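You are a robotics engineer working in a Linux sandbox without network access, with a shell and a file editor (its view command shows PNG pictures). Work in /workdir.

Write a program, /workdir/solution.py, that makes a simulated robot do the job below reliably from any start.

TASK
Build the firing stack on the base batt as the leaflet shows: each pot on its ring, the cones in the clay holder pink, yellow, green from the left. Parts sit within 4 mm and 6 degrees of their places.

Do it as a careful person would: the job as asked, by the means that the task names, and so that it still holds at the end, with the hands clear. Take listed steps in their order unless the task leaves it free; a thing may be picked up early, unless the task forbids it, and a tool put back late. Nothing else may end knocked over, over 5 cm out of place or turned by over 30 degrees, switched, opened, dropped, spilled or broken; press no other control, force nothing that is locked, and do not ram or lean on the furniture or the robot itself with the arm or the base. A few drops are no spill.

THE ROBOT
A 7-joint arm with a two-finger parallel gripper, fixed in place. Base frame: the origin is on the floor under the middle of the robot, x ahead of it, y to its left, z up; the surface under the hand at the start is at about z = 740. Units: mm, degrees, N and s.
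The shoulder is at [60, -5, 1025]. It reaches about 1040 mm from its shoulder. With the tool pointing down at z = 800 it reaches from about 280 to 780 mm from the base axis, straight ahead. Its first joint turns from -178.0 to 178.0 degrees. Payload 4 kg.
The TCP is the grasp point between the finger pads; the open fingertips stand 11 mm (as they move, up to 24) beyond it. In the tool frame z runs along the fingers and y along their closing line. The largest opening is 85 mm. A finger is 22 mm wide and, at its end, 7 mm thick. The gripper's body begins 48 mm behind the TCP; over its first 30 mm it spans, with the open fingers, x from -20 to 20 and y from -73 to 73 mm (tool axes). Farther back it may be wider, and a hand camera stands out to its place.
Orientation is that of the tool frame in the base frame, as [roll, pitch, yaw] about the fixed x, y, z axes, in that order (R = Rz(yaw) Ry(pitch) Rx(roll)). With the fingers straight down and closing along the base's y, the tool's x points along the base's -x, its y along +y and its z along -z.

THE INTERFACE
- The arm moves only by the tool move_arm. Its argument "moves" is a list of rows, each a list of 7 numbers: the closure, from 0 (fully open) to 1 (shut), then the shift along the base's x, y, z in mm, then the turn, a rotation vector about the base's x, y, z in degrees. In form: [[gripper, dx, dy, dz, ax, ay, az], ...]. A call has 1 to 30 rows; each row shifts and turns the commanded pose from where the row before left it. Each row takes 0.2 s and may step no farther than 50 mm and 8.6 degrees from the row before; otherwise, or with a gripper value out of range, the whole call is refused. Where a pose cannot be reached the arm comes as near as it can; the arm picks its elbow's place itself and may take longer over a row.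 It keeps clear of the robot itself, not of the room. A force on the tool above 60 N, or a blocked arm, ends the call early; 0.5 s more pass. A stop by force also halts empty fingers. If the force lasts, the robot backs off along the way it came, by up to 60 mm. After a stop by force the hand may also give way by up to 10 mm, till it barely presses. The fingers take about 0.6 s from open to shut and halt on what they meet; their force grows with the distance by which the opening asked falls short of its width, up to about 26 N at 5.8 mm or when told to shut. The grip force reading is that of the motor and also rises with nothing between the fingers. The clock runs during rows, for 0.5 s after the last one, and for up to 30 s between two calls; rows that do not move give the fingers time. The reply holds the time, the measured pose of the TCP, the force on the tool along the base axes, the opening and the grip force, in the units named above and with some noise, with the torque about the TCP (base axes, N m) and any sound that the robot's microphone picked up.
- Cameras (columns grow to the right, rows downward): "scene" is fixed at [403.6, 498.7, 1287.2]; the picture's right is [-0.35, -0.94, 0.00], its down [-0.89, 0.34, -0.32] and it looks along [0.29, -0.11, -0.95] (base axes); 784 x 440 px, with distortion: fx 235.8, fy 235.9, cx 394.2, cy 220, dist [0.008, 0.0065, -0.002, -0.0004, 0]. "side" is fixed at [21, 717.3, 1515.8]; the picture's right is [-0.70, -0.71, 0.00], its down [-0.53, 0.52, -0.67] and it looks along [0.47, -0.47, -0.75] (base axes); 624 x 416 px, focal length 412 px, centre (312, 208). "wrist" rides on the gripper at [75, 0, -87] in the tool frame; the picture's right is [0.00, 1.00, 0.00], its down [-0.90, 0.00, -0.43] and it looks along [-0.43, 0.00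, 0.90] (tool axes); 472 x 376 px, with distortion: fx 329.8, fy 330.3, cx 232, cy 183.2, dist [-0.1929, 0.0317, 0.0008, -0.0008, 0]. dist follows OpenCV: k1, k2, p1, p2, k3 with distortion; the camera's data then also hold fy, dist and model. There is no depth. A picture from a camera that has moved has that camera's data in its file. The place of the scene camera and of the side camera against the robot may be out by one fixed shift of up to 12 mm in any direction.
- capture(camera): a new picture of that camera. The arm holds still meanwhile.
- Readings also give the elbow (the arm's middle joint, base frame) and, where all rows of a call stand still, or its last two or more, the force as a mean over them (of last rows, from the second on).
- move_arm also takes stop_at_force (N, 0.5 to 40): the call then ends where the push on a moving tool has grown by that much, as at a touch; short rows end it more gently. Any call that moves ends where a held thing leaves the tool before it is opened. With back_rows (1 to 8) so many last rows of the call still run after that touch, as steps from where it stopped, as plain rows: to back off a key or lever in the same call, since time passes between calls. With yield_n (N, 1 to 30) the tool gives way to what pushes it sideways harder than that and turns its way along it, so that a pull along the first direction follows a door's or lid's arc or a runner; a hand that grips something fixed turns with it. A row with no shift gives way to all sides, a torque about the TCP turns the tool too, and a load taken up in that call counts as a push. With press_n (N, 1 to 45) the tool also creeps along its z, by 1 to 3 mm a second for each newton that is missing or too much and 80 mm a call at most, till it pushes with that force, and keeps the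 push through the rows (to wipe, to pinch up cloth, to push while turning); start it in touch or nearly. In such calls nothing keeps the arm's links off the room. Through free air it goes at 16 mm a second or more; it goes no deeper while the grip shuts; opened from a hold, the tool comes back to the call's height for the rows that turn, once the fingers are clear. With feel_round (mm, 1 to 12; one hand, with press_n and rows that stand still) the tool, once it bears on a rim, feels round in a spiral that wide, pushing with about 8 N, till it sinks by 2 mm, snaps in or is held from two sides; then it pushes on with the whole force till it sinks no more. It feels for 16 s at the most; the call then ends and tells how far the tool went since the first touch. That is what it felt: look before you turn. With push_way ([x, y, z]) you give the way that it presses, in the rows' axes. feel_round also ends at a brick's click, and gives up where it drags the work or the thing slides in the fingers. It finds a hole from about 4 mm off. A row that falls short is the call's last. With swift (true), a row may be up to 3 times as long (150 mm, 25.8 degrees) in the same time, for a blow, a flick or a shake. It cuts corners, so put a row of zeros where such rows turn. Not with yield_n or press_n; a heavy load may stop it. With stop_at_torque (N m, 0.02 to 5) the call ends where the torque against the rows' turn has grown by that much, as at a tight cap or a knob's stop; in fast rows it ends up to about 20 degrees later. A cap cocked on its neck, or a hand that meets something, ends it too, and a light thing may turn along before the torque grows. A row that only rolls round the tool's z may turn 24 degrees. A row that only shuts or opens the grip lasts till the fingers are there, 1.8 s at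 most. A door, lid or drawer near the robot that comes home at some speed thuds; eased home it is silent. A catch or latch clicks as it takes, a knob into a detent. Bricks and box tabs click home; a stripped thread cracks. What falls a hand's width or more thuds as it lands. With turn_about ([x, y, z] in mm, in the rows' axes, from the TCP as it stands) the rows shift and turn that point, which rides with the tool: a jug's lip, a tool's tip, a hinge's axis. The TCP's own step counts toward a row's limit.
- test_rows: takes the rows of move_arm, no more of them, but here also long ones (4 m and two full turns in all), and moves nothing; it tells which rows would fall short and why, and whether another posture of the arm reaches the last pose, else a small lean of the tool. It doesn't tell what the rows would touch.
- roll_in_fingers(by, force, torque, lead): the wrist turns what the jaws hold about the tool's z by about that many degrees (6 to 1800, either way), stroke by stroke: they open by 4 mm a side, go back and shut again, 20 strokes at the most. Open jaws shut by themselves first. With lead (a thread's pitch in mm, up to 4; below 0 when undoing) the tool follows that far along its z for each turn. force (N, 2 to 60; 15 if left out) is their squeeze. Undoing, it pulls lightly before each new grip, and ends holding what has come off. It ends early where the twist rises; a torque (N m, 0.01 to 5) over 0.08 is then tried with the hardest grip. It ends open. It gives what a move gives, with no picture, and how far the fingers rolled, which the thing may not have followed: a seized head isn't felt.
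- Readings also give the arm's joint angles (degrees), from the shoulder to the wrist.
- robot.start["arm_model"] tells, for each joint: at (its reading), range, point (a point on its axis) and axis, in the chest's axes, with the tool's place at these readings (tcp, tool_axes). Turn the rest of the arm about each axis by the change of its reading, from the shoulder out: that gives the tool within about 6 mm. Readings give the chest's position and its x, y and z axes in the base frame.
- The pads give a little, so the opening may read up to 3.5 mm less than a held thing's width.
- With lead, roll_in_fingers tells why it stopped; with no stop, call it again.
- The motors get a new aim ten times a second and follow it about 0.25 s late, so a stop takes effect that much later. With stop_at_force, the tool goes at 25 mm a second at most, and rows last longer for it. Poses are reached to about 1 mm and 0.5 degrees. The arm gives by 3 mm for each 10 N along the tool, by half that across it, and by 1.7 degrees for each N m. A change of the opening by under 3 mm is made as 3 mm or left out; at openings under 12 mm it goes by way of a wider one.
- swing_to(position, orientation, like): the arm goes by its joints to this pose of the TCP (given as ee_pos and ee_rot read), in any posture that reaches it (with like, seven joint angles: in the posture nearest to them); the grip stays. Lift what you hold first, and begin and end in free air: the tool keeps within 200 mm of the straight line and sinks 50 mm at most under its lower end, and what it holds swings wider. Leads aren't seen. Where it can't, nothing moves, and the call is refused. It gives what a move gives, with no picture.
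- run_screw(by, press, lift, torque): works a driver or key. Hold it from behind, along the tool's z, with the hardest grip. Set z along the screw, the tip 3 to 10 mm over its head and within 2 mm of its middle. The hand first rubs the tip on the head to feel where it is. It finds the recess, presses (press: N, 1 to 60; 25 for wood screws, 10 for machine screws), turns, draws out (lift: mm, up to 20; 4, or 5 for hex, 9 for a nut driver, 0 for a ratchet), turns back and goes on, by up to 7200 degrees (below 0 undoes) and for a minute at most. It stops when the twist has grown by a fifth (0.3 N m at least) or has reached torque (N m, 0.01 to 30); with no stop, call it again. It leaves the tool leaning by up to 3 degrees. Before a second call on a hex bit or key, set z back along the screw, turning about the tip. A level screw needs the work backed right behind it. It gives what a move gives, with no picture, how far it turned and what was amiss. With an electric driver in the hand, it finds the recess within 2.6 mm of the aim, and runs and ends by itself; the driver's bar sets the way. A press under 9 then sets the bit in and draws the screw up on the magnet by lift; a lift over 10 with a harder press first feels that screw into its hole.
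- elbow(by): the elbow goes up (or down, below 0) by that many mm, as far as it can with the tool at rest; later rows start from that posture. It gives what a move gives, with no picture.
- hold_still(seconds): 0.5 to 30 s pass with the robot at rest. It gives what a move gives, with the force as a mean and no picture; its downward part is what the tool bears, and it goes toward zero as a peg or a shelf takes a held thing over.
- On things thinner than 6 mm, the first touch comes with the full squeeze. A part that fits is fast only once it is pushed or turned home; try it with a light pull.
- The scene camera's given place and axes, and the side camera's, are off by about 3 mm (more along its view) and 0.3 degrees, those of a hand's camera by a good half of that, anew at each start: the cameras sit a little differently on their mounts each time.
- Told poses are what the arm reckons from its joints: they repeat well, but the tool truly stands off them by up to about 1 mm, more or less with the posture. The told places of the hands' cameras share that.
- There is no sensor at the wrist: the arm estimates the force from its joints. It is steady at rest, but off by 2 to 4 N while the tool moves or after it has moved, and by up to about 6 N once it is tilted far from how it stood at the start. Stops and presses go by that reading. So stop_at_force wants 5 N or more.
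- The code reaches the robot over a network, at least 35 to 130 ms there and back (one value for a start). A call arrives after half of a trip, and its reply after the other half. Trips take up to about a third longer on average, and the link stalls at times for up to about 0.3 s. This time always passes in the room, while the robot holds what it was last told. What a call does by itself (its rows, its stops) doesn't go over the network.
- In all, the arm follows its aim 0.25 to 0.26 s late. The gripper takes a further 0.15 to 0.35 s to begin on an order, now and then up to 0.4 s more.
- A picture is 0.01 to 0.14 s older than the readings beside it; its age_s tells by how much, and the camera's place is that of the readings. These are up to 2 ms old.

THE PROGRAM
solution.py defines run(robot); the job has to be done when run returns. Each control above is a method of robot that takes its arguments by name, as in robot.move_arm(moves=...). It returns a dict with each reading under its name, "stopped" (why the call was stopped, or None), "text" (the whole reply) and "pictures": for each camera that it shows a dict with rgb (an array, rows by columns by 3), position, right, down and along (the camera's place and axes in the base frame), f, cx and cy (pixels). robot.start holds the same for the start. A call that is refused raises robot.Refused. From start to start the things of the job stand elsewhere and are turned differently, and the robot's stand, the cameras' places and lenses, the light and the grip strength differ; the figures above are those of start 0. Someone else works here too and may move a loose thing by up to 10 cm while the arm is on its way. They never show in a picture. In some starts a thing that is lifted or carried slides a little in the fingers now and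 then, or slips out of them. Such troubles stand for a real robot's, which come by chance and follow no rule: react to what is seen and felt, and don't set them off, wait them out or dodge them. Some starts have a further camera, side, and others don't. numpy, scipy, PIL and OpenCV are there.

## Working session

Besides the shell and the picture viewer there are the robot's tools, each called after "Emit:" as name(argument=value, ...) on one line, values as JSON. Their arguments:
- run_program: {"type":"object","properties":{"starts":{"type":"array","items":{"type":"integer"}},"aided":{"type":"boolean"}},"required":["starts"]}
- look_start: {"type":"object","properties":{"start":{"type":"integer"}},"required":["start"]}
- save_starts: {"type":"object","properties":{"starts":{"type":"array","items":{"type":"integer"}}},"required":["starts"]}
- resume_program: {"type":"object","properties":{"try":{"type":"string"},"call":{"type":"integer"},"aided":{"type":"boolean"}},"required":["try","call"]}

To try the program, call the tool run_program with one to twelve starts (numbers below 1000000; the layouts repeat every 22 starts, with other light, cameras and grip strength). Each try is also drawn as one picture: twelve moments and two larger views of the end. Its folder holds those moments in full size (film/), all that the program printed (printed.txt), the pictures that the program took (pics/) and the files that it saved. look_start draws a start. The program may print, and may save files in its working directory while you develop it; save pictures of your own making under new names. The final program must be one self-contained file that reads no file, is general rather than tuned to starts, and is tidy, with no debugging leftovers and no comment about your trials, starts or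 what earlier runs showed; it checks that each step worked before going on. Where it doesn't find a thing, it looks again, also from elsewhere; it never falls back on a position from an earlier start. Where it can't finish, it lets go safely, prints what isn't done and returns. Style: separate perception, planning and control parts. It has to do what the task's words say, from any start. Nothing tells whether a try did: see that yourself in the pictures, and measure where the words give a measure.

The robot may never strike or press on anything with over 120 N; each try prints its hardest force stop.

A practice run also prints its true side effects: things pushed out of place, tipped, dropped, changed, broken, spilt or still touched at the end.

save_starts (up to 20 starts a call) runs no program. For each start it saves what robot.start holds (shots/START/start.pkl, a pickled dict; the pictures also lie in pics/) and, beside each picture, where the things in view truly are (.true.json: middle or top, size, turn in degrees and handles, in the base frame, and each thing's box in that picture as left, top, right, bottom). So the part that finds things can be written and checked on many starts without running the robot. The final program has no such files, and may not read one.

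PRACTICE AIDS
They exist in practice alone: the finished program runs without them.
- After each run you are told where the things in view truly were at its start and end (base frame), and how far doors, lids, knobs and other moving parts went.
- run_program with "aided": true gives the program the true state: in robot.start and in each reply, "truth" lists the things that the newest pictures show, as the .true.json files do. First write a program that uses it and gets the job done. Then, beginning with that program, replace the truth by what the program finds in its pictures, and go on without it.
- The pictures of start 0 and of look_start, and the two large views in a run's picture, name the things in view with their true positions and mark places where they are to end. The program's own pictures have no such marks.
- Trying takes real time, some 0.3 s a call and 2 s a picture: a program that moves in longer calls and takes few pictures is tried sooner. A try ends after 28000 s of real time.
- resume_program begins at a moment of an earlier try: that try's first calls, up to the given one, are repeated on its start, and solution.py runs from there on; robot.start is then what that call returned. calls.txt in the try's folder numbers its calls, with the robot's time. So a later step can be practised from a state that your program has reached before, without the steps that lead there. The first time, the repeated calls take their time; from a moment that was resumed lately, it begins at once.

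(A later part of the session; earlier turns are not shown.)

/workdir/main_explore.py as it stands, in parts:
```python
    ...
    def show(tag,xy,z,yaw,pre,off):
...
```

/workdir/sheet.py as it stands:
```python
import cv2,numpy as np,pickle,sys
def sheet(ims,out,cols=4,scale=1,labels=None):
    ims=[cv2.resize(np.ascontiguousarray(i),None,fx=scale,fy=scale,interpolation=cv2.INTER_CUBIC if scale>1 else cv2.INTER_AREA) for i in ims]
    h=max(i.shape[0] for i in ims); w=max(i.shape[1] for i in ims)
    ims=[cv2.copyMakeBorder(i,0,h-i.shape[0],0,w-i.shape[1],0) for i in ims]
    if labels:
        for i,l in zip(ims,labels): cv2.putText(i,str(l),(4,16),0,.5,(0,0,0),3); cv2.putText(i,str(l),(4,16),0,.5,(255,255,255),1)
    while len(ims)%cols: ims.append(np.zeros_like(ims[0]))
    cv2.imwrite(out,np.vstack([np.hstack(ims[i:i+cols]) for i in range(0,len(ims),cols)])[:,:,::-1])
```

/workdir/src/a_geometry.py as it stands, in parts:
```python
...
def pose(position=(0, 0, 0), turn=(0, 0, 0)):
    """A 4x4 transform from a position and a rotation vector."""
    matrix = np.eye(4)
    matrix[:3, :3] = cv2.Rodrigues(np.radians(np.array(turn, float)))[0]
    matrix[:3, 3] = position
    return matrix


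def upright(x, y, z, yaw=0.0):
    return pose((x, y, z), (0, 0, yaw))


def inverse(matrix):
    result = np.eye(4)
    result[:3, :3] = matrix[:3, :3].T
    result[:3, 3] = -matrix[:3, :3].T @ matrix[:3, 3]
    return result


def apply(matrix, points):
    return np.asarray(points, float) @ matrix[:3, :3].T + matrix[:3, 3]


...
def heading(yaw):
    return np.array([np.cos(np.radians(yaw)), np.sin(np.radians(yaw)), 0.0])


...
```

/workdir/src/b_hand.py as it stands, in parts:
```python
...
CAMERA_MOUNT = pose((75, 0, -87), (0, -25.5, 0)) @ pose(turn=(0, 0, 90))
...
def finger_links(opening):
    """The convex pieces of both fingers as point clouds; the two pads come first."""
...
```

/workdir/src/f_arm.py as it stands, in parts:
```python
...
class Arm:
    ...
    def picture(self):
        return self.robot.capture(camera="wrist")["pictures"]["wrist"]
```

Emit:
run_program(starts=[3,5,8,10,11,14,16,19], aided=true)

```text
start 3: the program ran to its end; ended at 41 s after 30 calls; force stops 0; side effects: none; picture: runs/009_start3/film.png
truly, at the start (base frame, mm): base batt middle [468.0, -159.0, 752.0], turned -130.0 degrees; tall kiln prop middle [386.0, -30.0, 787.0], turned -138.0 degrees; tall kiln prop middle [667.0, 42.0, 787.0], turned 10.0 degrees; tall kiln prop middle [855.0, -4.0, 787.0], turned 115.0 degrees; short kiln prop middle [533.0, -394.0, 773.0], turned -4.0 degrees; short kiln prop middle [342.0, -281.0, 773.0], turned 108.0 degrees; short kiln prop middle [206.0, -363.0, 773.0], turned -57.0 degrees; slotted shelf middle [721.0, -77.0, 762.0], turned -135.0 degrees; slotted shelf middle [360.0, -455.0, 762.0], turned -117.0 degrees; cone holder middle [500.0, -325.0, 747.0], turned -131.0 degrees; firing cone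 middle [624.0, -329.0, 769.0], turned 2.0 degrees; firing cone middle [627.0, -209.0, 769.0], turned -137.0 degrees; firing cone middle [667.0, -263.0, 769.0], turned -72.0 degrees; salt jar middle [654.0, 145.0, 761.0], turned 119.0 degrees; salt jar lid middle [543.0, 93.0, 753.0], turned 150.0 degrees; bud vase middle [71.0, -448.0, 773.0], turned 112.0 degrees
truly, at the end (base frame, mm): base batt middle [468.0, -159.0, 752.0], turned -130.0 degrees; tall kiln prop middle [386.0, -30.0, 787.0], turned -138.0 degrees; tall kiln prop middle [667.0, 42.0, 787.0], turned 10.0 degrees; tall kiln prop middle [855.0, -4.0, 787.0], turned 115.0 degrees; short kiln prop middle [533.0, -394.0, 773.0], turned -4.0 degrees; short kiln prop middle [342.0, -281.0, 773.0], turned 108.0 degrees; short kiln prop middle [206.0, -363.0, 773.0], turned -57.0 degrees; slotted shelf middle [721.0, -77.0, 762.0], turned -135.0 degrees; slotted shelf middle [360.0, -455.0, 762.0], turned -117.0 degrees; cone holder middle [500.0, -325.0, 747.0], turned -131.0 degrees; firing cone middle [624.0, -329.0, 769.0], turned 2.0 degrees; firing cone middle [627.0, -209.0, 769.0], turned -137.0 degrees; firing cone middle [667.0, -263.0, 769.0], turned -72.0 degrees; salt jar middle [654.0, 145.0, 761.0], turned 119.0 degrees; salt jar lid middle [543.0, 93.0, 753.0], turned 150.0 degrees; bud vase middle [71.0, -448.0, 773.0], turned 112.0 degrees
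20 0.84; -2 0.73; -24 0.75; -46 0.73; -68 0.84; -90 0.45; -90 0.89; -68 0.75; -46 0.7; -24 0.72; -2 0.58; 20 0.0; batt -21

start 5: the program ran to its end; ended at 45 s after 30 calls; force stops 0; side effects: none; picture: runs/009_start5/film.png
truly, at the start (base frame, mm): base batt middle [286.0, -527.0, 752.0], turned -178.0 degrees; tall kiln prop middle [370.0, -748.0, 787.0], turned 138.0 degrees; tall kiln prop middle [270.0, -409.0, 787.0], turned 151.0 degrees; tall kiln prop middle [601.0, -463.0, 787.0], turned -137.0 degrees; short kiln prop middle [197.0, -408.0, 773.0], turned -93.0 degrees; short kiln prop middle [-14.0, -346.0, 773.0], turned -167.0 degrees; short kiln prop middle [38.0, -408.0, 773.0], turned -107.0 degrees; slotted shelf middle [603.0, -615.0, 762.0], turned -158.0 degrees; slotted shelf middle [41.0, -622.0, 762.0], turned 179.0 degrees; cone holder middle [209.0, -696.0, 747.0], turned -148.0 degrees; firing cone middle [315.0, -648.0, 769.0], turned 180.0 degrees; firing cone middle [446.0, -720.0, 769.0], turned -112.0 degrees; firing cone middle [355.0, -648.0, 769.0], turned 180.0 degrees; salt jar middle [731.0, -378.0, 761.0], turned -94.0 degrees; salt jar lid middle [675.0, -453.0, 753.0], turned -174.0 degrees; bud vase middle [132.0, -424.0, 773.0], turned -26.0 degrees
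truly, at the end (base frame, mm): base batt middle [286.0, -527.0, 752.0], turned -178.0 degrees; tall kiln prop middle [370.0, -748.0, 787.0], turned 138.0 degrees; tall kiln prop middle [270.0, -409.0, 787.0], turned 151.0 degrees; tall kiln prop middle [601.0, -463.0, 787.0], turned -137.0 degrees; short kiln prop middle [197.0, -408.0, 773.0], turned -93.0 degrees; short kiln prop middle [-14.0, -346.0, 773.0], turned -167.0 degrees; short kiln prop middle [38.0, -408.0, 773.0], turned -107.0 degrees; slotted shelf middle [603.0, -615.0, 762.0], turned -158.0 degrees; slotted shelf middle [41.0, -622.0, 762.0], turned 179.0 degrees; cone holder middle [209.0, -696.0, 747.0], turned -148.0 degrees; firing cone middle [315.0, -648.0, 769.0], turned 180.0 degrees; firing cone middle [446.0, -720.0, 769.0], turned -112.0 degrees; firing cone middle [355.0, -648.0, 769.0], turned 180.0 degrees; salt jar middle [731.0, -378.0, 761.0], turned -94.0 degrees; salt jar lid middle [675.0, -453.0, 753.0], turned -174.0 degrees; bud vase middle [132.0, -424.0, 773.0], turned -26.0 degrees
-110 0.8; -88 0.72; -66 0.77; -44 0.09; -44 0.81; -66 0.84; -88 0.94; -110 0.77; -132 0.44; -154 0.0; -154 0.77; -132 0.94; batt -67

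start 8: the program ran to its end; ended at 48 s after 34 calls; force stops 0; side effects: none; picture: runs/009_start8/film.png
truly, at the start (base frame, mm): base batt middle [479.0, -242.0, 752.0], turned -138.0 degrees; tall kiln prop middle [814.0, 105.0, 787.0], turned -153.0 degrees; tall kiln prop middle [426.0, -86.0, 787.0], turned -92.0 degrees; tall kiln prop middle [554.0, 14.0, 787.0], turned 51.0 degrees; short kiln prop middle [391.0, -138.0, 773.0], turned 83.0 degrees; short kiln prop middle [368.0, -329.0, 773.0], turned 134.0 degrees; short kiln prop middle [332.0, -190.0, 773.0], turned -47.0 degrees; slotted shelf middle [774.0, -86.0, 762.0], turned -134.0 degrees; slotted shelf middle [413.0, -511.0, 762.0], turned -124.0 degrees; cone holder middle [584.0, -411.0, 747.0], turned 64.0 degrees; firing cone middle [525.0, -357.0, 769.0], turned -26.0 degrees; firing cone middle [715.0, -218.0, 769.0], turned -112.0 degrees; firing cone middle [801.0, -218.0, 769.0], turned -43.0 degrees; salt jar middle [684.0, 66.0, 761.0], turned -174.0 degrees; salt jar lid middle [489.0, -33.0, 753.0], turned 30.0 degrees; bud vase middle [197.0, -430.0, 773.0], turned 84.0 degrees
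truly, at the end (base frame, mm): base batt middle [479.0, -242.0, 752.0], turned -138.0 degrees; tall kiln prop middle [814.0, 105.0, 787.0], turned -153.0 degrees; tall kiln prop middle [426.0, -86.0, 787.0], turned -92.0 degrees; tall kiln prop middle [554.0, 14.0, 787.0], turned 51.0 degrees; short kiln prop middle [391.0, -138.0, 773.0], turned 83.0 degrees; short kiln prop middle [368.0, -329.0, 773.0], turned 134.0 degrees; short kiln prop middle [332.0, -190.0, 773.0], turned -47.0 degrees; slotted shelf middle [774.0, -86.0, 762.0], turned -134.0 degrees; slotted shelf middle [413.0, -511.0, 762.0], turned -124.0 degrees; cone holder middle [584.0, -411.0, 747.0], turned 64.0 degrees; firing cone middle [525.0, -357.0, 769.0], turned -26.0 degrees; firing cone middle [715.0, -218.0, 769.0], turned -112.0 degrees; firing cone middle [801.0, -218.0, 769.0], turned -43.0 degrees; salt jar middle [684.0, 66.0, 761.0], turned -174.0 degrees; salt jar lid middle [489.0, -33.0, 753.0], turned 30.0 degrees; bud vase middle [197.0, -430.0, 773.0], turned 84.0 degrees
-67 0.75; -45 0.8; -23 0.72; -1 0.34; 21 0.0; 21 0.78; -1 0.88; -23 0.78; -45 0.86; -67 0.89; -89 0.36; -111 0.03; -111 0.92; -89 0.86; batt -30

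start 10: the program ran to its end; ended at 48 s after 34 calls; force stops 0; side effects: none; picture: runs/009_start10/film.png
truly, at the start (base frame, mm): base batt middle [262.0, -435.0, 752.0], turned -180.0 degrees; tall kiln prop middle [639.0, -322.0, 787.0], turned 39.0 degrees; tall kiln prop middle [651.0, -386.0, 787.0], turned 103.0 degrees; tall kiln prop middle [295.0, -324.0, 787.0], turned -84.0 degrees; short kiln prop middle [224.0, -307.0, 773.0], turned -176.0 degrees; short kiln prop middle [-67.0, -401.0, 773.0], turned 64.0 degrees; short kiln prop middle [175.0, -309.0, 773.0], turned -26.0 degrees; slotted shelf middle [584.0, -573.0, 762.0], turned -178.0 degrees; slotted shelf middle [13.0, -576.0, 762.0], turned 178.0 degrees; cone holder middle [205.0, -644.0, 747.0], turned -145.0 degrees; firing cone middle [238.0, -567.0, 769.0], turned -49.0 degrees; firing cone middle [296.0, -652.0, 769.0], turned 143.0 degrees; firing cone middle [431.0, -676.0, 769.0], turned 71.0 degrees; salt jar middle [448.0, -440.0, 761.0], turned -19.0 degrees; salt jar lid middle [578.0, -441.0, 753.0], turned -25.0 degrees; bud vase middle [-158.0, -412.0, 773.0], turned 129.0 degrees
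truly, at the end (base frame, mm): base batt middle [262.0, -435.0, 752.0], turned -180.0 degrees; tall kiln prop middle [639.0, -322.0, 787.0], turned 39.0 degrees; tall kiln prop middle [651.0, -386.0, 787.0], turned 103.0 degrees; tall kiln prop middle [295.0, -324.0, 787.0], turned -84.0 degrees; short kiln prop middle [224.0, -307.0, 773.0], turned -176.0 degrees; short kiln prop middle [-67.0, -401.0, 773.0], turned 64.0 degrees; short kiln prop middle [175.0, -309.0, 773.0], turned -26.0 degrees; slotted shelf middle [584.0, -573.0, 762.0], turned -178.0 degrees; slotted shelf middle [13.0, -576.0, 762.0], turned 178.0 degrees; cone holder middle [205.0, -644.0, 747.0], turned -145.0 degrees; firing cone middle [238.0, -567.0, 769.0], turned -49.0 degrees; firing cone middle [296.0, -652.0, 769.0], turned 143.0 degrees; firing cone middle [431.0, -676.0, 769.0], turned 71.0 degrees; salt jar middle [448.0, -440.0, 761.0], turned -19.0 degrees; salt jar lid middle [578.0, -441.0, 753.0], turned -25.0 degrees; bud vase middle [-158.0, -412.0, 773.0], turned 129.0 degrees
-93 0.78; -71 0.72; -49 0.48; -27 0.0; -27 0.77; -49 0.8; -71 0.81; -93 0.89; -115 0.66; -137 0.48; -159 0.0; -159 0.83; -137 0.89; -115 0.77; batt -65

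start 11: the program ran to its end; ended at 46 s after 30 calls; force stops 0; side effects: none; picture: runs/009_start11/film.png
truly, at the start (base frame, mm): base batt middle [473.0, -8.0, 752.0], turned -1.0 degrees; tall kiln prop middle [365.0, 302.0, 787.0], turned 161.0 degrees; tall kiln prop middle [547.0, 400.0, 787.0], turned -34.0 degrees; tall kiln prop middle [358.0, 152.0, 787.0], turned -119.0 degrees; short kiln prop middle [493.0, -122.0, 773.0], turned 112.0 degrees; short kiln prop middle [369.0, -189.0, 773.0], turned -168.0 degrees; short kiln prop middle [524.0, -191.0, 773.0], turned 27.0 degrees; slotted shelf middle [625.0, 216.0, 762.0], turned -89.0 degrees; slotted shelf middle [633.0, -342.0, 762.0], turned -91.0 degrees; cone holder middle [663.0, -132.0, 747.0], turned -109.0 degrees; firing cone middle [732.0, -69.0, 769.0], turned 86.0 degrees; firing cone middle [734.0, -10.0, 769.0], turned 142.0 degrees; firing cone middle [734.0, 102.0, 769.0], turned 9.0 degrees; salt jar middle [460.0, 293.0, 761.0], turned -151.0 degrees; salt jar lid middle [412.0, 418.0, 753.0], turned -19.0 degrees; bud vase middle [448.0, -438.0, 773.0], turned 131.0 degrees
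truly, at the end (base frame, mm): base batt middle [473.0, -8.0, 752.0], turned -1.0 degrees; tall kiln prop middle [365.0, 302.0, 787.0], turned 161.0 degrees; tall kiln prop middle [547.0, 400.0, 787.0], turned -34.0 degrees; tall kiln prop middle [358.0, 152.0, 787.0], turned -119.0 degrees; short kiln prop middle [493.0, -122.0, 773.0], turned 112.0 degrees; short kiln prop middle [369.0, -189.0, 773.0], turned -168.0 degrees; short kiln prop middle [524.0, -191.0, 773.0], turned 27.0 degrees; slotted shelf middle [625.0, 216.0, 762.0], turned -89.0 degrees; slotted shelf middle [633.0, -342.0, 762.0], turned -91.0 degrees; cone holder middle [663.0, -132.0, 747.0], turned -109.0 degrees; firing cone middle [732.0, -69.0, 769.0], turned 86.0 degrees; firing cone middle [734.0, -10.0, 769.0], turned 142.0 degrees; firing cone middle [734.0, 102.0, 769.0], turned 9.0 degrees; salt jar middle [460.0, 293.0, 761.0], turned -151.0 degrees; salt jar lid middle [412.0, 418.0, 753.0], turned -19.0 degrees; bud vase middle [448.0, -438.0, 773.0], turned 131.0 degrees
-38 0.83; -16 0.72; 6 0.78; 28 0.89; 50 0.06; 50 0.83; 28 0.67; 6 0.86; -16 0.86; -38 0.69; -60 0.0; -60 0.84; batt -1

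start 14: the program ran to its end; ended at 44 s after 30 calls; force stops 0; side effects: none; picture: runs/009_start14/film.png
truly, at the start (base frame, mm): base batt middle [223.0, -474.0, 752.0], turned -179.0 degrees; tall kiln prop middle [661.0, -319.0, 787.0], turned 13.0 degrees; tall kiln prop middle [488.0, -433.0, 787.0], turned 29.0 degrees; tall kiln prop middle [709.0, -478.0, 787.0], turned 122.0 degrees; short kiln prop middle [60.0, -329.0, 773.0], turned 112.0 degrees; short kiln prop middle [-35.0, -345.0, 773.0], turned 64.0 degrees; short kiln prop middle [-162.0, -555.0, 773.0], turned 120.0 degrees; slotted shelf middle [503.0, -573.0, 762.0], turned -175.0 degrees; slotted shelf middle [-5.0, -565.0, 762.0], turned 180.0 degrees; cone holder middle [175.0, -677.0, 747.0], turned -177.0 degrees; firing cone middle [163.0, -618.0, 769.0], turned -157.0 degrees; firing cone middle [296.0, -659.0, 769.0], turned 85.0 degrees; firing cone middle [346.0, -691.0, 769.0], turned 12.0 degrees; salt jar middle [686.0, -556.0, 761.0], turned 163.0 degrees; salt jar lid middle [265.0, -326.0, 753.0], turned 107.0 degrees; bud vase middle [-6.0, -412.0, 773.0], turned 120.0 degrees
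truly, at the end (base frame, mm): base batt middle [223.0, -474.0, 752.0], turned -179.0 degrees; tall kiln prop middle [661.0, -319.0, 787.0], turned 13.0 degrees; tall kiln prop middle [488.0, -433.0, 787.0], turned 29.0 degrees; tall kiln prop middle [709.0, -478.0, 787.0], turned 122.0 degrees; short kiln prop middle [60.0, -329.0, 773.0], turned 112.0 degrees; short kiln prop middle [-35.0, -345.0, 773.0], turned 64.0 degrees; short kiln prop middle [-162.0, -555.0, 773.0], turned 120.0 degrees; slotted shelf middle [503.0, -573.0, 762.0], turned -175.0 degrees; slotted shelf middle [-5.0, -565.0, 762.0], turned 180.0 degrees; cone holder middle [175.0, -677.0, 747.0], turned -177.0 degrees; firing cone middle [163.0, -618.0, 769.0], turned -157.0 degrees; firing cone middle [296.0, -659.0, 769.0], turned 85.0 degrees; firing cone middle [346.0, -691.0, 769.0], turned 12.0 degrees; salt jar middle [686.0, -556.0, 761.0], turned 163.0 degrees; salt jar lid middle [265.0, -326.0, 753.0], turned 107.0 degrees; bud vase middle [-6.0, -412.0, 773.0], turned 120.0 degrees
-103 0.75; -81 0.78; -59 0.77; -37 0.08; -37 0.8; -59 0.8; -81 0.72; -103 0.97; -125 0.55; -147 0.25; -147 0.95; -125 0.84; batt -71

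start 16: the program ran to its end; ended at 49 s after 34 calls; force stops 0; side effects: none; picture: runs/009_start16/film.png
truly, at the start (base frame, mm): base batt middle [585.0, -143.0, 752.0], turned -138.0 degrees; tall kiln prop middle [735.0, 88.0, 787.0], turned -57.0 degrees; tall kiln prop middle [518.0, 5.0, 787.0], turned 78.0 degrees; tall kiln prop middle [636.0, 102.0, 787.0], turned 33.0 degrees; short kiln prop middle [208.0, -411.0, 773.0], turned 85.0 degrees; short kiln prop middle [624.0, -293.0, 773.0], turned -62.0 degrees; short kiln prop middle [209.0, -301.0, 773.0], turned 61.0 degrees; slotted shelf middle [840.0, -55.0, 762.0], turned -131.0 degrees; slotted shelf middle [455.0, -395.0, 762.0], turned -141.0 degrees; cone holder middle [601.0, -404.0, 747.0], turned -153.0 degrees; firing cone middle [749.0, -315.0, 769.0], turned 33.0 degrees; firing cone middle [724.0, -345.0, 769.0], turned -132.0 degrees; firing cone middle [688.0, -301.0, 769.0], turned 104.0 degrees; salt jar middle [730.0, 197.0, 761.0], turned -15.0 degrees; salt jar lid middle [902.0, 172.0, 753.0], turned 115.0 degrees; bud vase middle [249.0, -353.0, 773.0], turned 132.0 degrees
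truly, at the end (base frame, mm): base batt middle [585.0, -143.0, 752.0], turned -138.0 degrees; tall kiln prop middle [735.0, 88.0, 787.0], turned -57.0 degrees; tall kiln prop middle [518.0, 5.0, 787.0], turned 78.0 degrees; tall kiln prop middle [636.0, 102.0, 787.0], turned 33.0 degrees; short kiln prop middle [208.0, -411.0, 773.0], turned 85.0 degrees; short kiln prop middle [624.0, -293.0, 773.0], turned -62.0 degrees; short kiln prop middle [209.0, -301.0, 773.0], turned 61.0 degrees; slotted shelf middle [840.0, -55.0, 762.0], turned -131.0 degrees; slotted shelf middle [455.0, -395.0, 762.0], turned -141.0 degrees; cone holder middle [601.0, -404.0, 747.0], turned -153.0 degrees; firing cone middle [749.0, -315.0, 769.0], turned 33.0 degrees; firing cone middle [724.0, -345.0, 769.0], turned -132.0 degrees; firing cone middle [688.0, -301.0, 769.0], turned 104.0 degrees; salt jar middle [730.0, 197.0, 761.0], turned -15.0 degrees; salt jar lid middle [902.0, 172.0, 753.0], turned 115.0 degrees; bud vase middle [249.0, -353.0, 773.0], turned 132.0 degrees
-74 0.91; -52 0.91; -30 0.78; -8 0.67; 14 0.0; 14 0.86; -8 0.86; -30 0.91; -52 0.97; -74 0.64; -96 0.48; -118 0.0; -118 0.81; -96 0.95; batt -15

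start 19: the program ran to its end; ended at 41 s after 30 calls; force stops 0; side effects: none; picture: runs/009_start19/film.png
truly, at the start (base frame, mm): base batt middle [405.0, 330.0, 752.0], turned -44.0 degrees; tall kiln prop middle [302.0, 215.0, 787.0], turned -15.0 degrees; tall kiln prop middle [258.0, 272.0, 787.0], turned -53.0 degrees; tall kiln prop middle [286.0, 403.0, 787.0], turned 136.0 degrees; short kiln prop middle [525.0, -21.0, 773.0], turned -108.0 degrees; short kiln prop middle [778.0, 28.0, 773.0], turned 95.0 degrees; short kiln prop middle [382.0, 193.0, 773.0], turned -77.0 degrees; slotted shelf middle [252.0, 563.0, 762.0], turned -39.0 degrees; slotted shelf middle [679.0, 214.0, 762.0], turned -57.0 degrees; cone holder middle [561.0, 359.0, 747.0], turned -69.0 degrees; firing cone middle [489.0, 497.0, 769.0], turned -147.0 degrees; firing cone middle [339.0, 453.0, 769.0], turned -166.0 degrees; firing cone middle [353.0, 628.0, 769.0], turned -39.0 degrees; salt jar middle [-2.0, 554.0, 761.0], turned 62.0 degrees; salt jar lid middle [126.0, 417.0, 753.0], turned -90.0 degrees; bud vase middle [640.0, -60.0, 773.0], turned -88.0 degrees
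truly, at the end (base frame, mm): base batt middle [405.0, 330.0, 752.0], turned -44.0 degrees; tall kiln prop middle [302.0, 215.0, 787.0], turned -15.0 degrees; tall kiln prop middle [258.0, 272.0, 787.0], turned -53.0 degrees; tall kiln prop middle [286.0, 403.0, 787.0], turned 136.0 degrees; short kiln prop middle [525.0, -21.0, 773.0], turned -108.0 degrees; short kiln prop middle [778.0, 28.0, 773.0], turned 95.0 degrees; short kiln prop middle [382.0, 193.0, 773.0], turned -77.0 degrees; slotted shelf middle [252.0, 563.0, 762.0], turned -39.0 degrees; slotted shelf middle [679.0, 214.0, 762.0], turned -57.0 degrees; cone holder middle [561.0, 359.0, 747.0], turned -69.0 degrees; firing cone middle [489.0, 497.0, 769.0], turned -147.0 degrees; firing cone middle [339.0, 453.0, 769.0], turned -166.0 degrees; firing cone middle [353.0, 628.0, 769.0], turned -39.0 degrees; salt jar middle [-2.0, 554.0, 761.0], turned 62.0 degrees; salt jar lid middle [126.0, 417.0, 753.0], turned -90.0 degrees; bud vase middle [640.0, -60.0, 773.0], turned -88.0 degrees
92 0.73; 70 0.7; 48 0.67; 26 0.81; 4 0.48; -18 0.0; -18 0.91; 4 0.89; 26 0.73; 48 0.77; 70 0.89; 92 0.19; batt 44
```

```bash
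cd /workdir && cat > src/c_view.py <<'EOF'
# ======================================================================================
# Perception: pictures
# ======================================================================================

PICTURE_SIZE = (560, 430)


def log_colours(rgb):
    """Brightness, red over green and green over blue, as logarithms."""
    mix = np.array([[1 / 3, 1 / 3, 1 / 3], [1, -1, 0], [0, 1, -1]], np.float32)
    return cv2.transform(np.log(np.maximum(rgb, 0) + 4), mix)


def sample(image, pixels, method=cv2.INTER_LINEAR):
    return cv2.remap(image, pixels.astype(np.float32), None, method)


class View:
    """One picture of the hand camera, freed of lens distortion, and where it was taken."""

    def __init__(self, picture, opening, mount):
        focal = picture["f"]
        lens = np.array([[focal, 0, picture["cx"]], [0, picture.get("fy", focal), picture["cy"]], [0, 0, 1]])
        self.lens = np.array([[focal, 0, PICTURE_SIZE[0] / 2], [0, focal, PICTURE_SIZE[1] / 2], [0, 0, 1]])
        distortion = np.array(picture.get("dist", np.zeros(5)), float)
        source = cv2.initUndistortRectifyMap(lens, distortion, None, self.lens, PICTURE_SIZE, cv2.CV_32FC2)[0]
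        smooth = cv2.GaussianBlur(picture["rgb"].astype(np.float32), (0, 0), 0.7)
        self.rgb = cv2.remap(smooth, source, None, cv2.INTER_CUBIC, borderMode=cv2.BORDER_REPLICATE)
        self.free = ((source > 2) & (source < np.array(smooth.shape[1::-1]) - 3)).all(-1).astype(np.float32)
        for link in finger_links(round(opening)):
            hull = cv2.convexHull(self.pixels(apply(inverse(mount), link)).round().astype(np.int32))
            cv2.fillConvexPoly(self.free, hull, 0)
            cv2.polylines(self.free, [hull], True, 0, 7)
        axes = Rotation.from_matrix(np.array([picture["right"], picture["down"], picture["along"]]).T)
        self.tool = pose(picture["position"], axes.as_rotvec(degrees=True)) @ inverse(CAMERA_MOUNT)
        self.camera = self.tool @ mount

    def pixels(self, points):
        """Where points of the camera's frame show."""
        return points[..., :2] / np.maximum(points[..., 2:], 1) * self.lens[0, 0] + self.lens[:2, 2]

    def project(self, points):
        return self.pixels(apply(inverse(self.camera), points))

    def shows(self, pixels):
        return sample(self.free, pixels.reshape(1, -1, 2), cv2.INTER_NEAREST).reshape(pixels.shape[:-1]) > 0

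    @functools.cached_property
    def wood(self):
        """Which pixels have the warm colour of the table."""
        warmth = cv2.blur(log_colours(self.rgb)[..., 1:].sum(-1), (5, 5))
        return (warmth > np.clip(np.percentile(warmth[self.free > 0], 90), 0.32, 0.5) - 0.13) & (self.free > 0)

    @functools.cached_property
    def tones(self):
        """Log colours against those of the table, which takes out exposure and colour cast."""
        colours = log_colours(self.rgb)
        return colours - np.median(colours[self.wood if self.wood.any() else self.free > 0], axis=0)
EOF
cat > lab.py <<'EOF'
import glob,pickle,time,sys
from sheet import sheet
for f in sorted(glob.glob('/workdir/src/*.py')): exec(compile(open(f).read(),f,'exec'))
np.set_printoptions(suppress=True,precision=2,linewidth=200)
SURVEYS={int(d.split('start')[1]):d for d in glob.glob('/workdir/runs/007_*')+glob.glob('/workdir/runs/009_*')}
def load(s,mount=None):
    D=pickle.load(open(SURVEYS[s]+'/log.pkl','rb')); mount=CAMERA_MOUNT if mount is None else mount
    V=[(t,View(p,r['width'],mount)) for t,p,r in D['log']]
    return [v for t,v in V if t[0]=='survey'],[v for t,v in V if t[0]=='batt'],D['truth'],D['start']
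def u8(v): return np.clip(v.rgb,0,255).astype(np.uint8)
EOF
cat > t4.py <<'EOF'
from lab import *
import collections
A=collections.defaultdict(list)
spots={'tall kiln prop':[(0,0,z) for z in range(15,85,6)],'short kiln prop':[(0,0,z) for z in range(10,58,5)],'firing cone':[(0,0,z) for z in range(15,45,4)],
 'salt jar':[(*heading(a)[:2]*24,42) for a in range(0,360,30)],'salt jar lid':[(*heading(a)[:2]*r,10) for a in range(0,360,60) for r in(8,20)],
 'bud vase':[(*heading(a)[:2]*20,46) for a in range(0,360,30)],'cone holder':[(x,y,14) for x in(-44,-15,15,44) for y in(0,12)],
 'base batt':[(x,y,16) for x in(-20,20,90) for y in(-15,0,60)]}
ims=[]
for s in sorted(SURVEYS):
    V,B,T,st=load(s)
    for t in T:
        if t['name'] not in spots: continue
        P=apply(upright(*t['centre'][:2],739.5,t['yaw']),spots[t['name']]); c=[]
        for v in V:
            uv=v.project(P)
            if v.shows(uv).all(): c.append(sample(v.tones,uv[None])[0])
        if not c: print('unseen',s,t['name']); continue
        c=np.vstack(c); n=t['name']; m=np.median(c,0)
        if n=='firing cone': n='green' if m[1]<-.3 else 'pink' if m[2]<-.05 else 'yellow'
        A[n].append(c)
for n,L in A.items():
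    c=np.vstack(L); print(f'{n:16s}',len(L),np.percentile(c,[10,50,90],axis=0).T.tolist().__repr__()[:0],*np.percentile(c,[10,50,90],axis=0).T,'between',np.std([np.median(x,0) for x in L],0))
V,B,T,st=load(0)
for n,xy,r,z in(('bowl',(409,-193),26,36),('cup',(602,-206),21,41),('dish',(314.5,583.5),25,11),('dishin',(314.5,583.5),10,4),('rack',(581,324),18,12)):
    P=np.array([(*(xy+heading(a)[:2]*r),739.5+z) for a in range(0,360,20)]); c=np.vstack([sample(v.tones,v.project(P)[None])[0] for v in V if v.shows(v.project(P)).all()]); print(n,*np.percentile(c,[10,50,90],axis=0).T)
for s in (3,8,14,16):
    V=load(s)[0]; v=V[2 if s!=14 else 5]; t=v.tones
    ims+=[u8(v),np.clip(np.dstack([t[...,0]*120+170,t[...,1]*200+128,t[...,2]*200+128]),0,255).astype(np.uint8)*(v.free[...,None]>0)]
sheet(ims,'v/a.png',cols=4,scale=.75)
EOF
python3 t4.py
```

```text
base batt        11  [0.09 0.22 0.33] [-0.07 -0.05 -0.02] [-0.13 -0.07  0.01] between [0.04 0.   0.01]
tall kiln prop   33  [-0.76 -0.51 -0.24] [0.07 0.13 0.19] [-0.03  0.05  0.16] between [0.14 0.03 0.04]
short kiln prop  33  [-0.81 -0.53 -0.23] [-0.11 -0.09 -0.05] [-0.2  -0.17 -0.1 ] between [0.09 0.01 0.02]
cone holder      11  [-0.57 -0.42 -0.24] [0.24 0.43 0.47] [0.06 0.1  0.14] between [0.04 0.02 0.  ]
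pink             11  [-0.53 -0.32 -0.14] [0.3  0.37 0.4 ] [-0.29 -0.25 -0.18] between [0.06 0.01 0.02]
yellow           11  [-0.61 -0.42 -0.22] [0.03 0.06 0.08] [0.58 0.7  0.78] between [0.08 0.01 0.04]
green            11  [-0.77 -0.52 -0.32] [-0.57 -0.53 -0.42] [0.04 0.07 0.11] between [0.08 0.02 0.01]
salt jar         11  [-0.47 -0.28 -0.08] [-0.45 -0.33 -0.14] [-0.43 -0.37 -0.22] between [0.06 0.04 0.03]
salt jar lid     11  [-0.56 -0.29 -0.15] [-0.56 -0.54 -0.51] [-0.5  -0.48 -0.46] between [0.07 0.01 0.01]
bud vase         11  [-0.81 -0.54 -0.27] [-0.44 -0.41 -0.23] [-0.02  0.02  0.07] between [0.04 0.01 0.01]
bowl [-0.71 -0.45 -0.02] [0.08 0.21 0.4 ] [-0.13 -0.04 -0.01]
cup [-0.38 -0.16 -0.09] [0.02 0.05 0.06] [0.1  0.28 0.39]
dish [-0.14  0.03  0.19] [-0.08 -0.07 -0.04] [-0.15 -0.14 -0.08]
dishin [0.11 0.18 0.32] [-0.1  -0.08 -0.07] [-0.16 -0.15 -0.14]
rack [-0.38 -0.22 -0.09] [0.1  0.13 0.17] [0.09 0.14 0.21]
```

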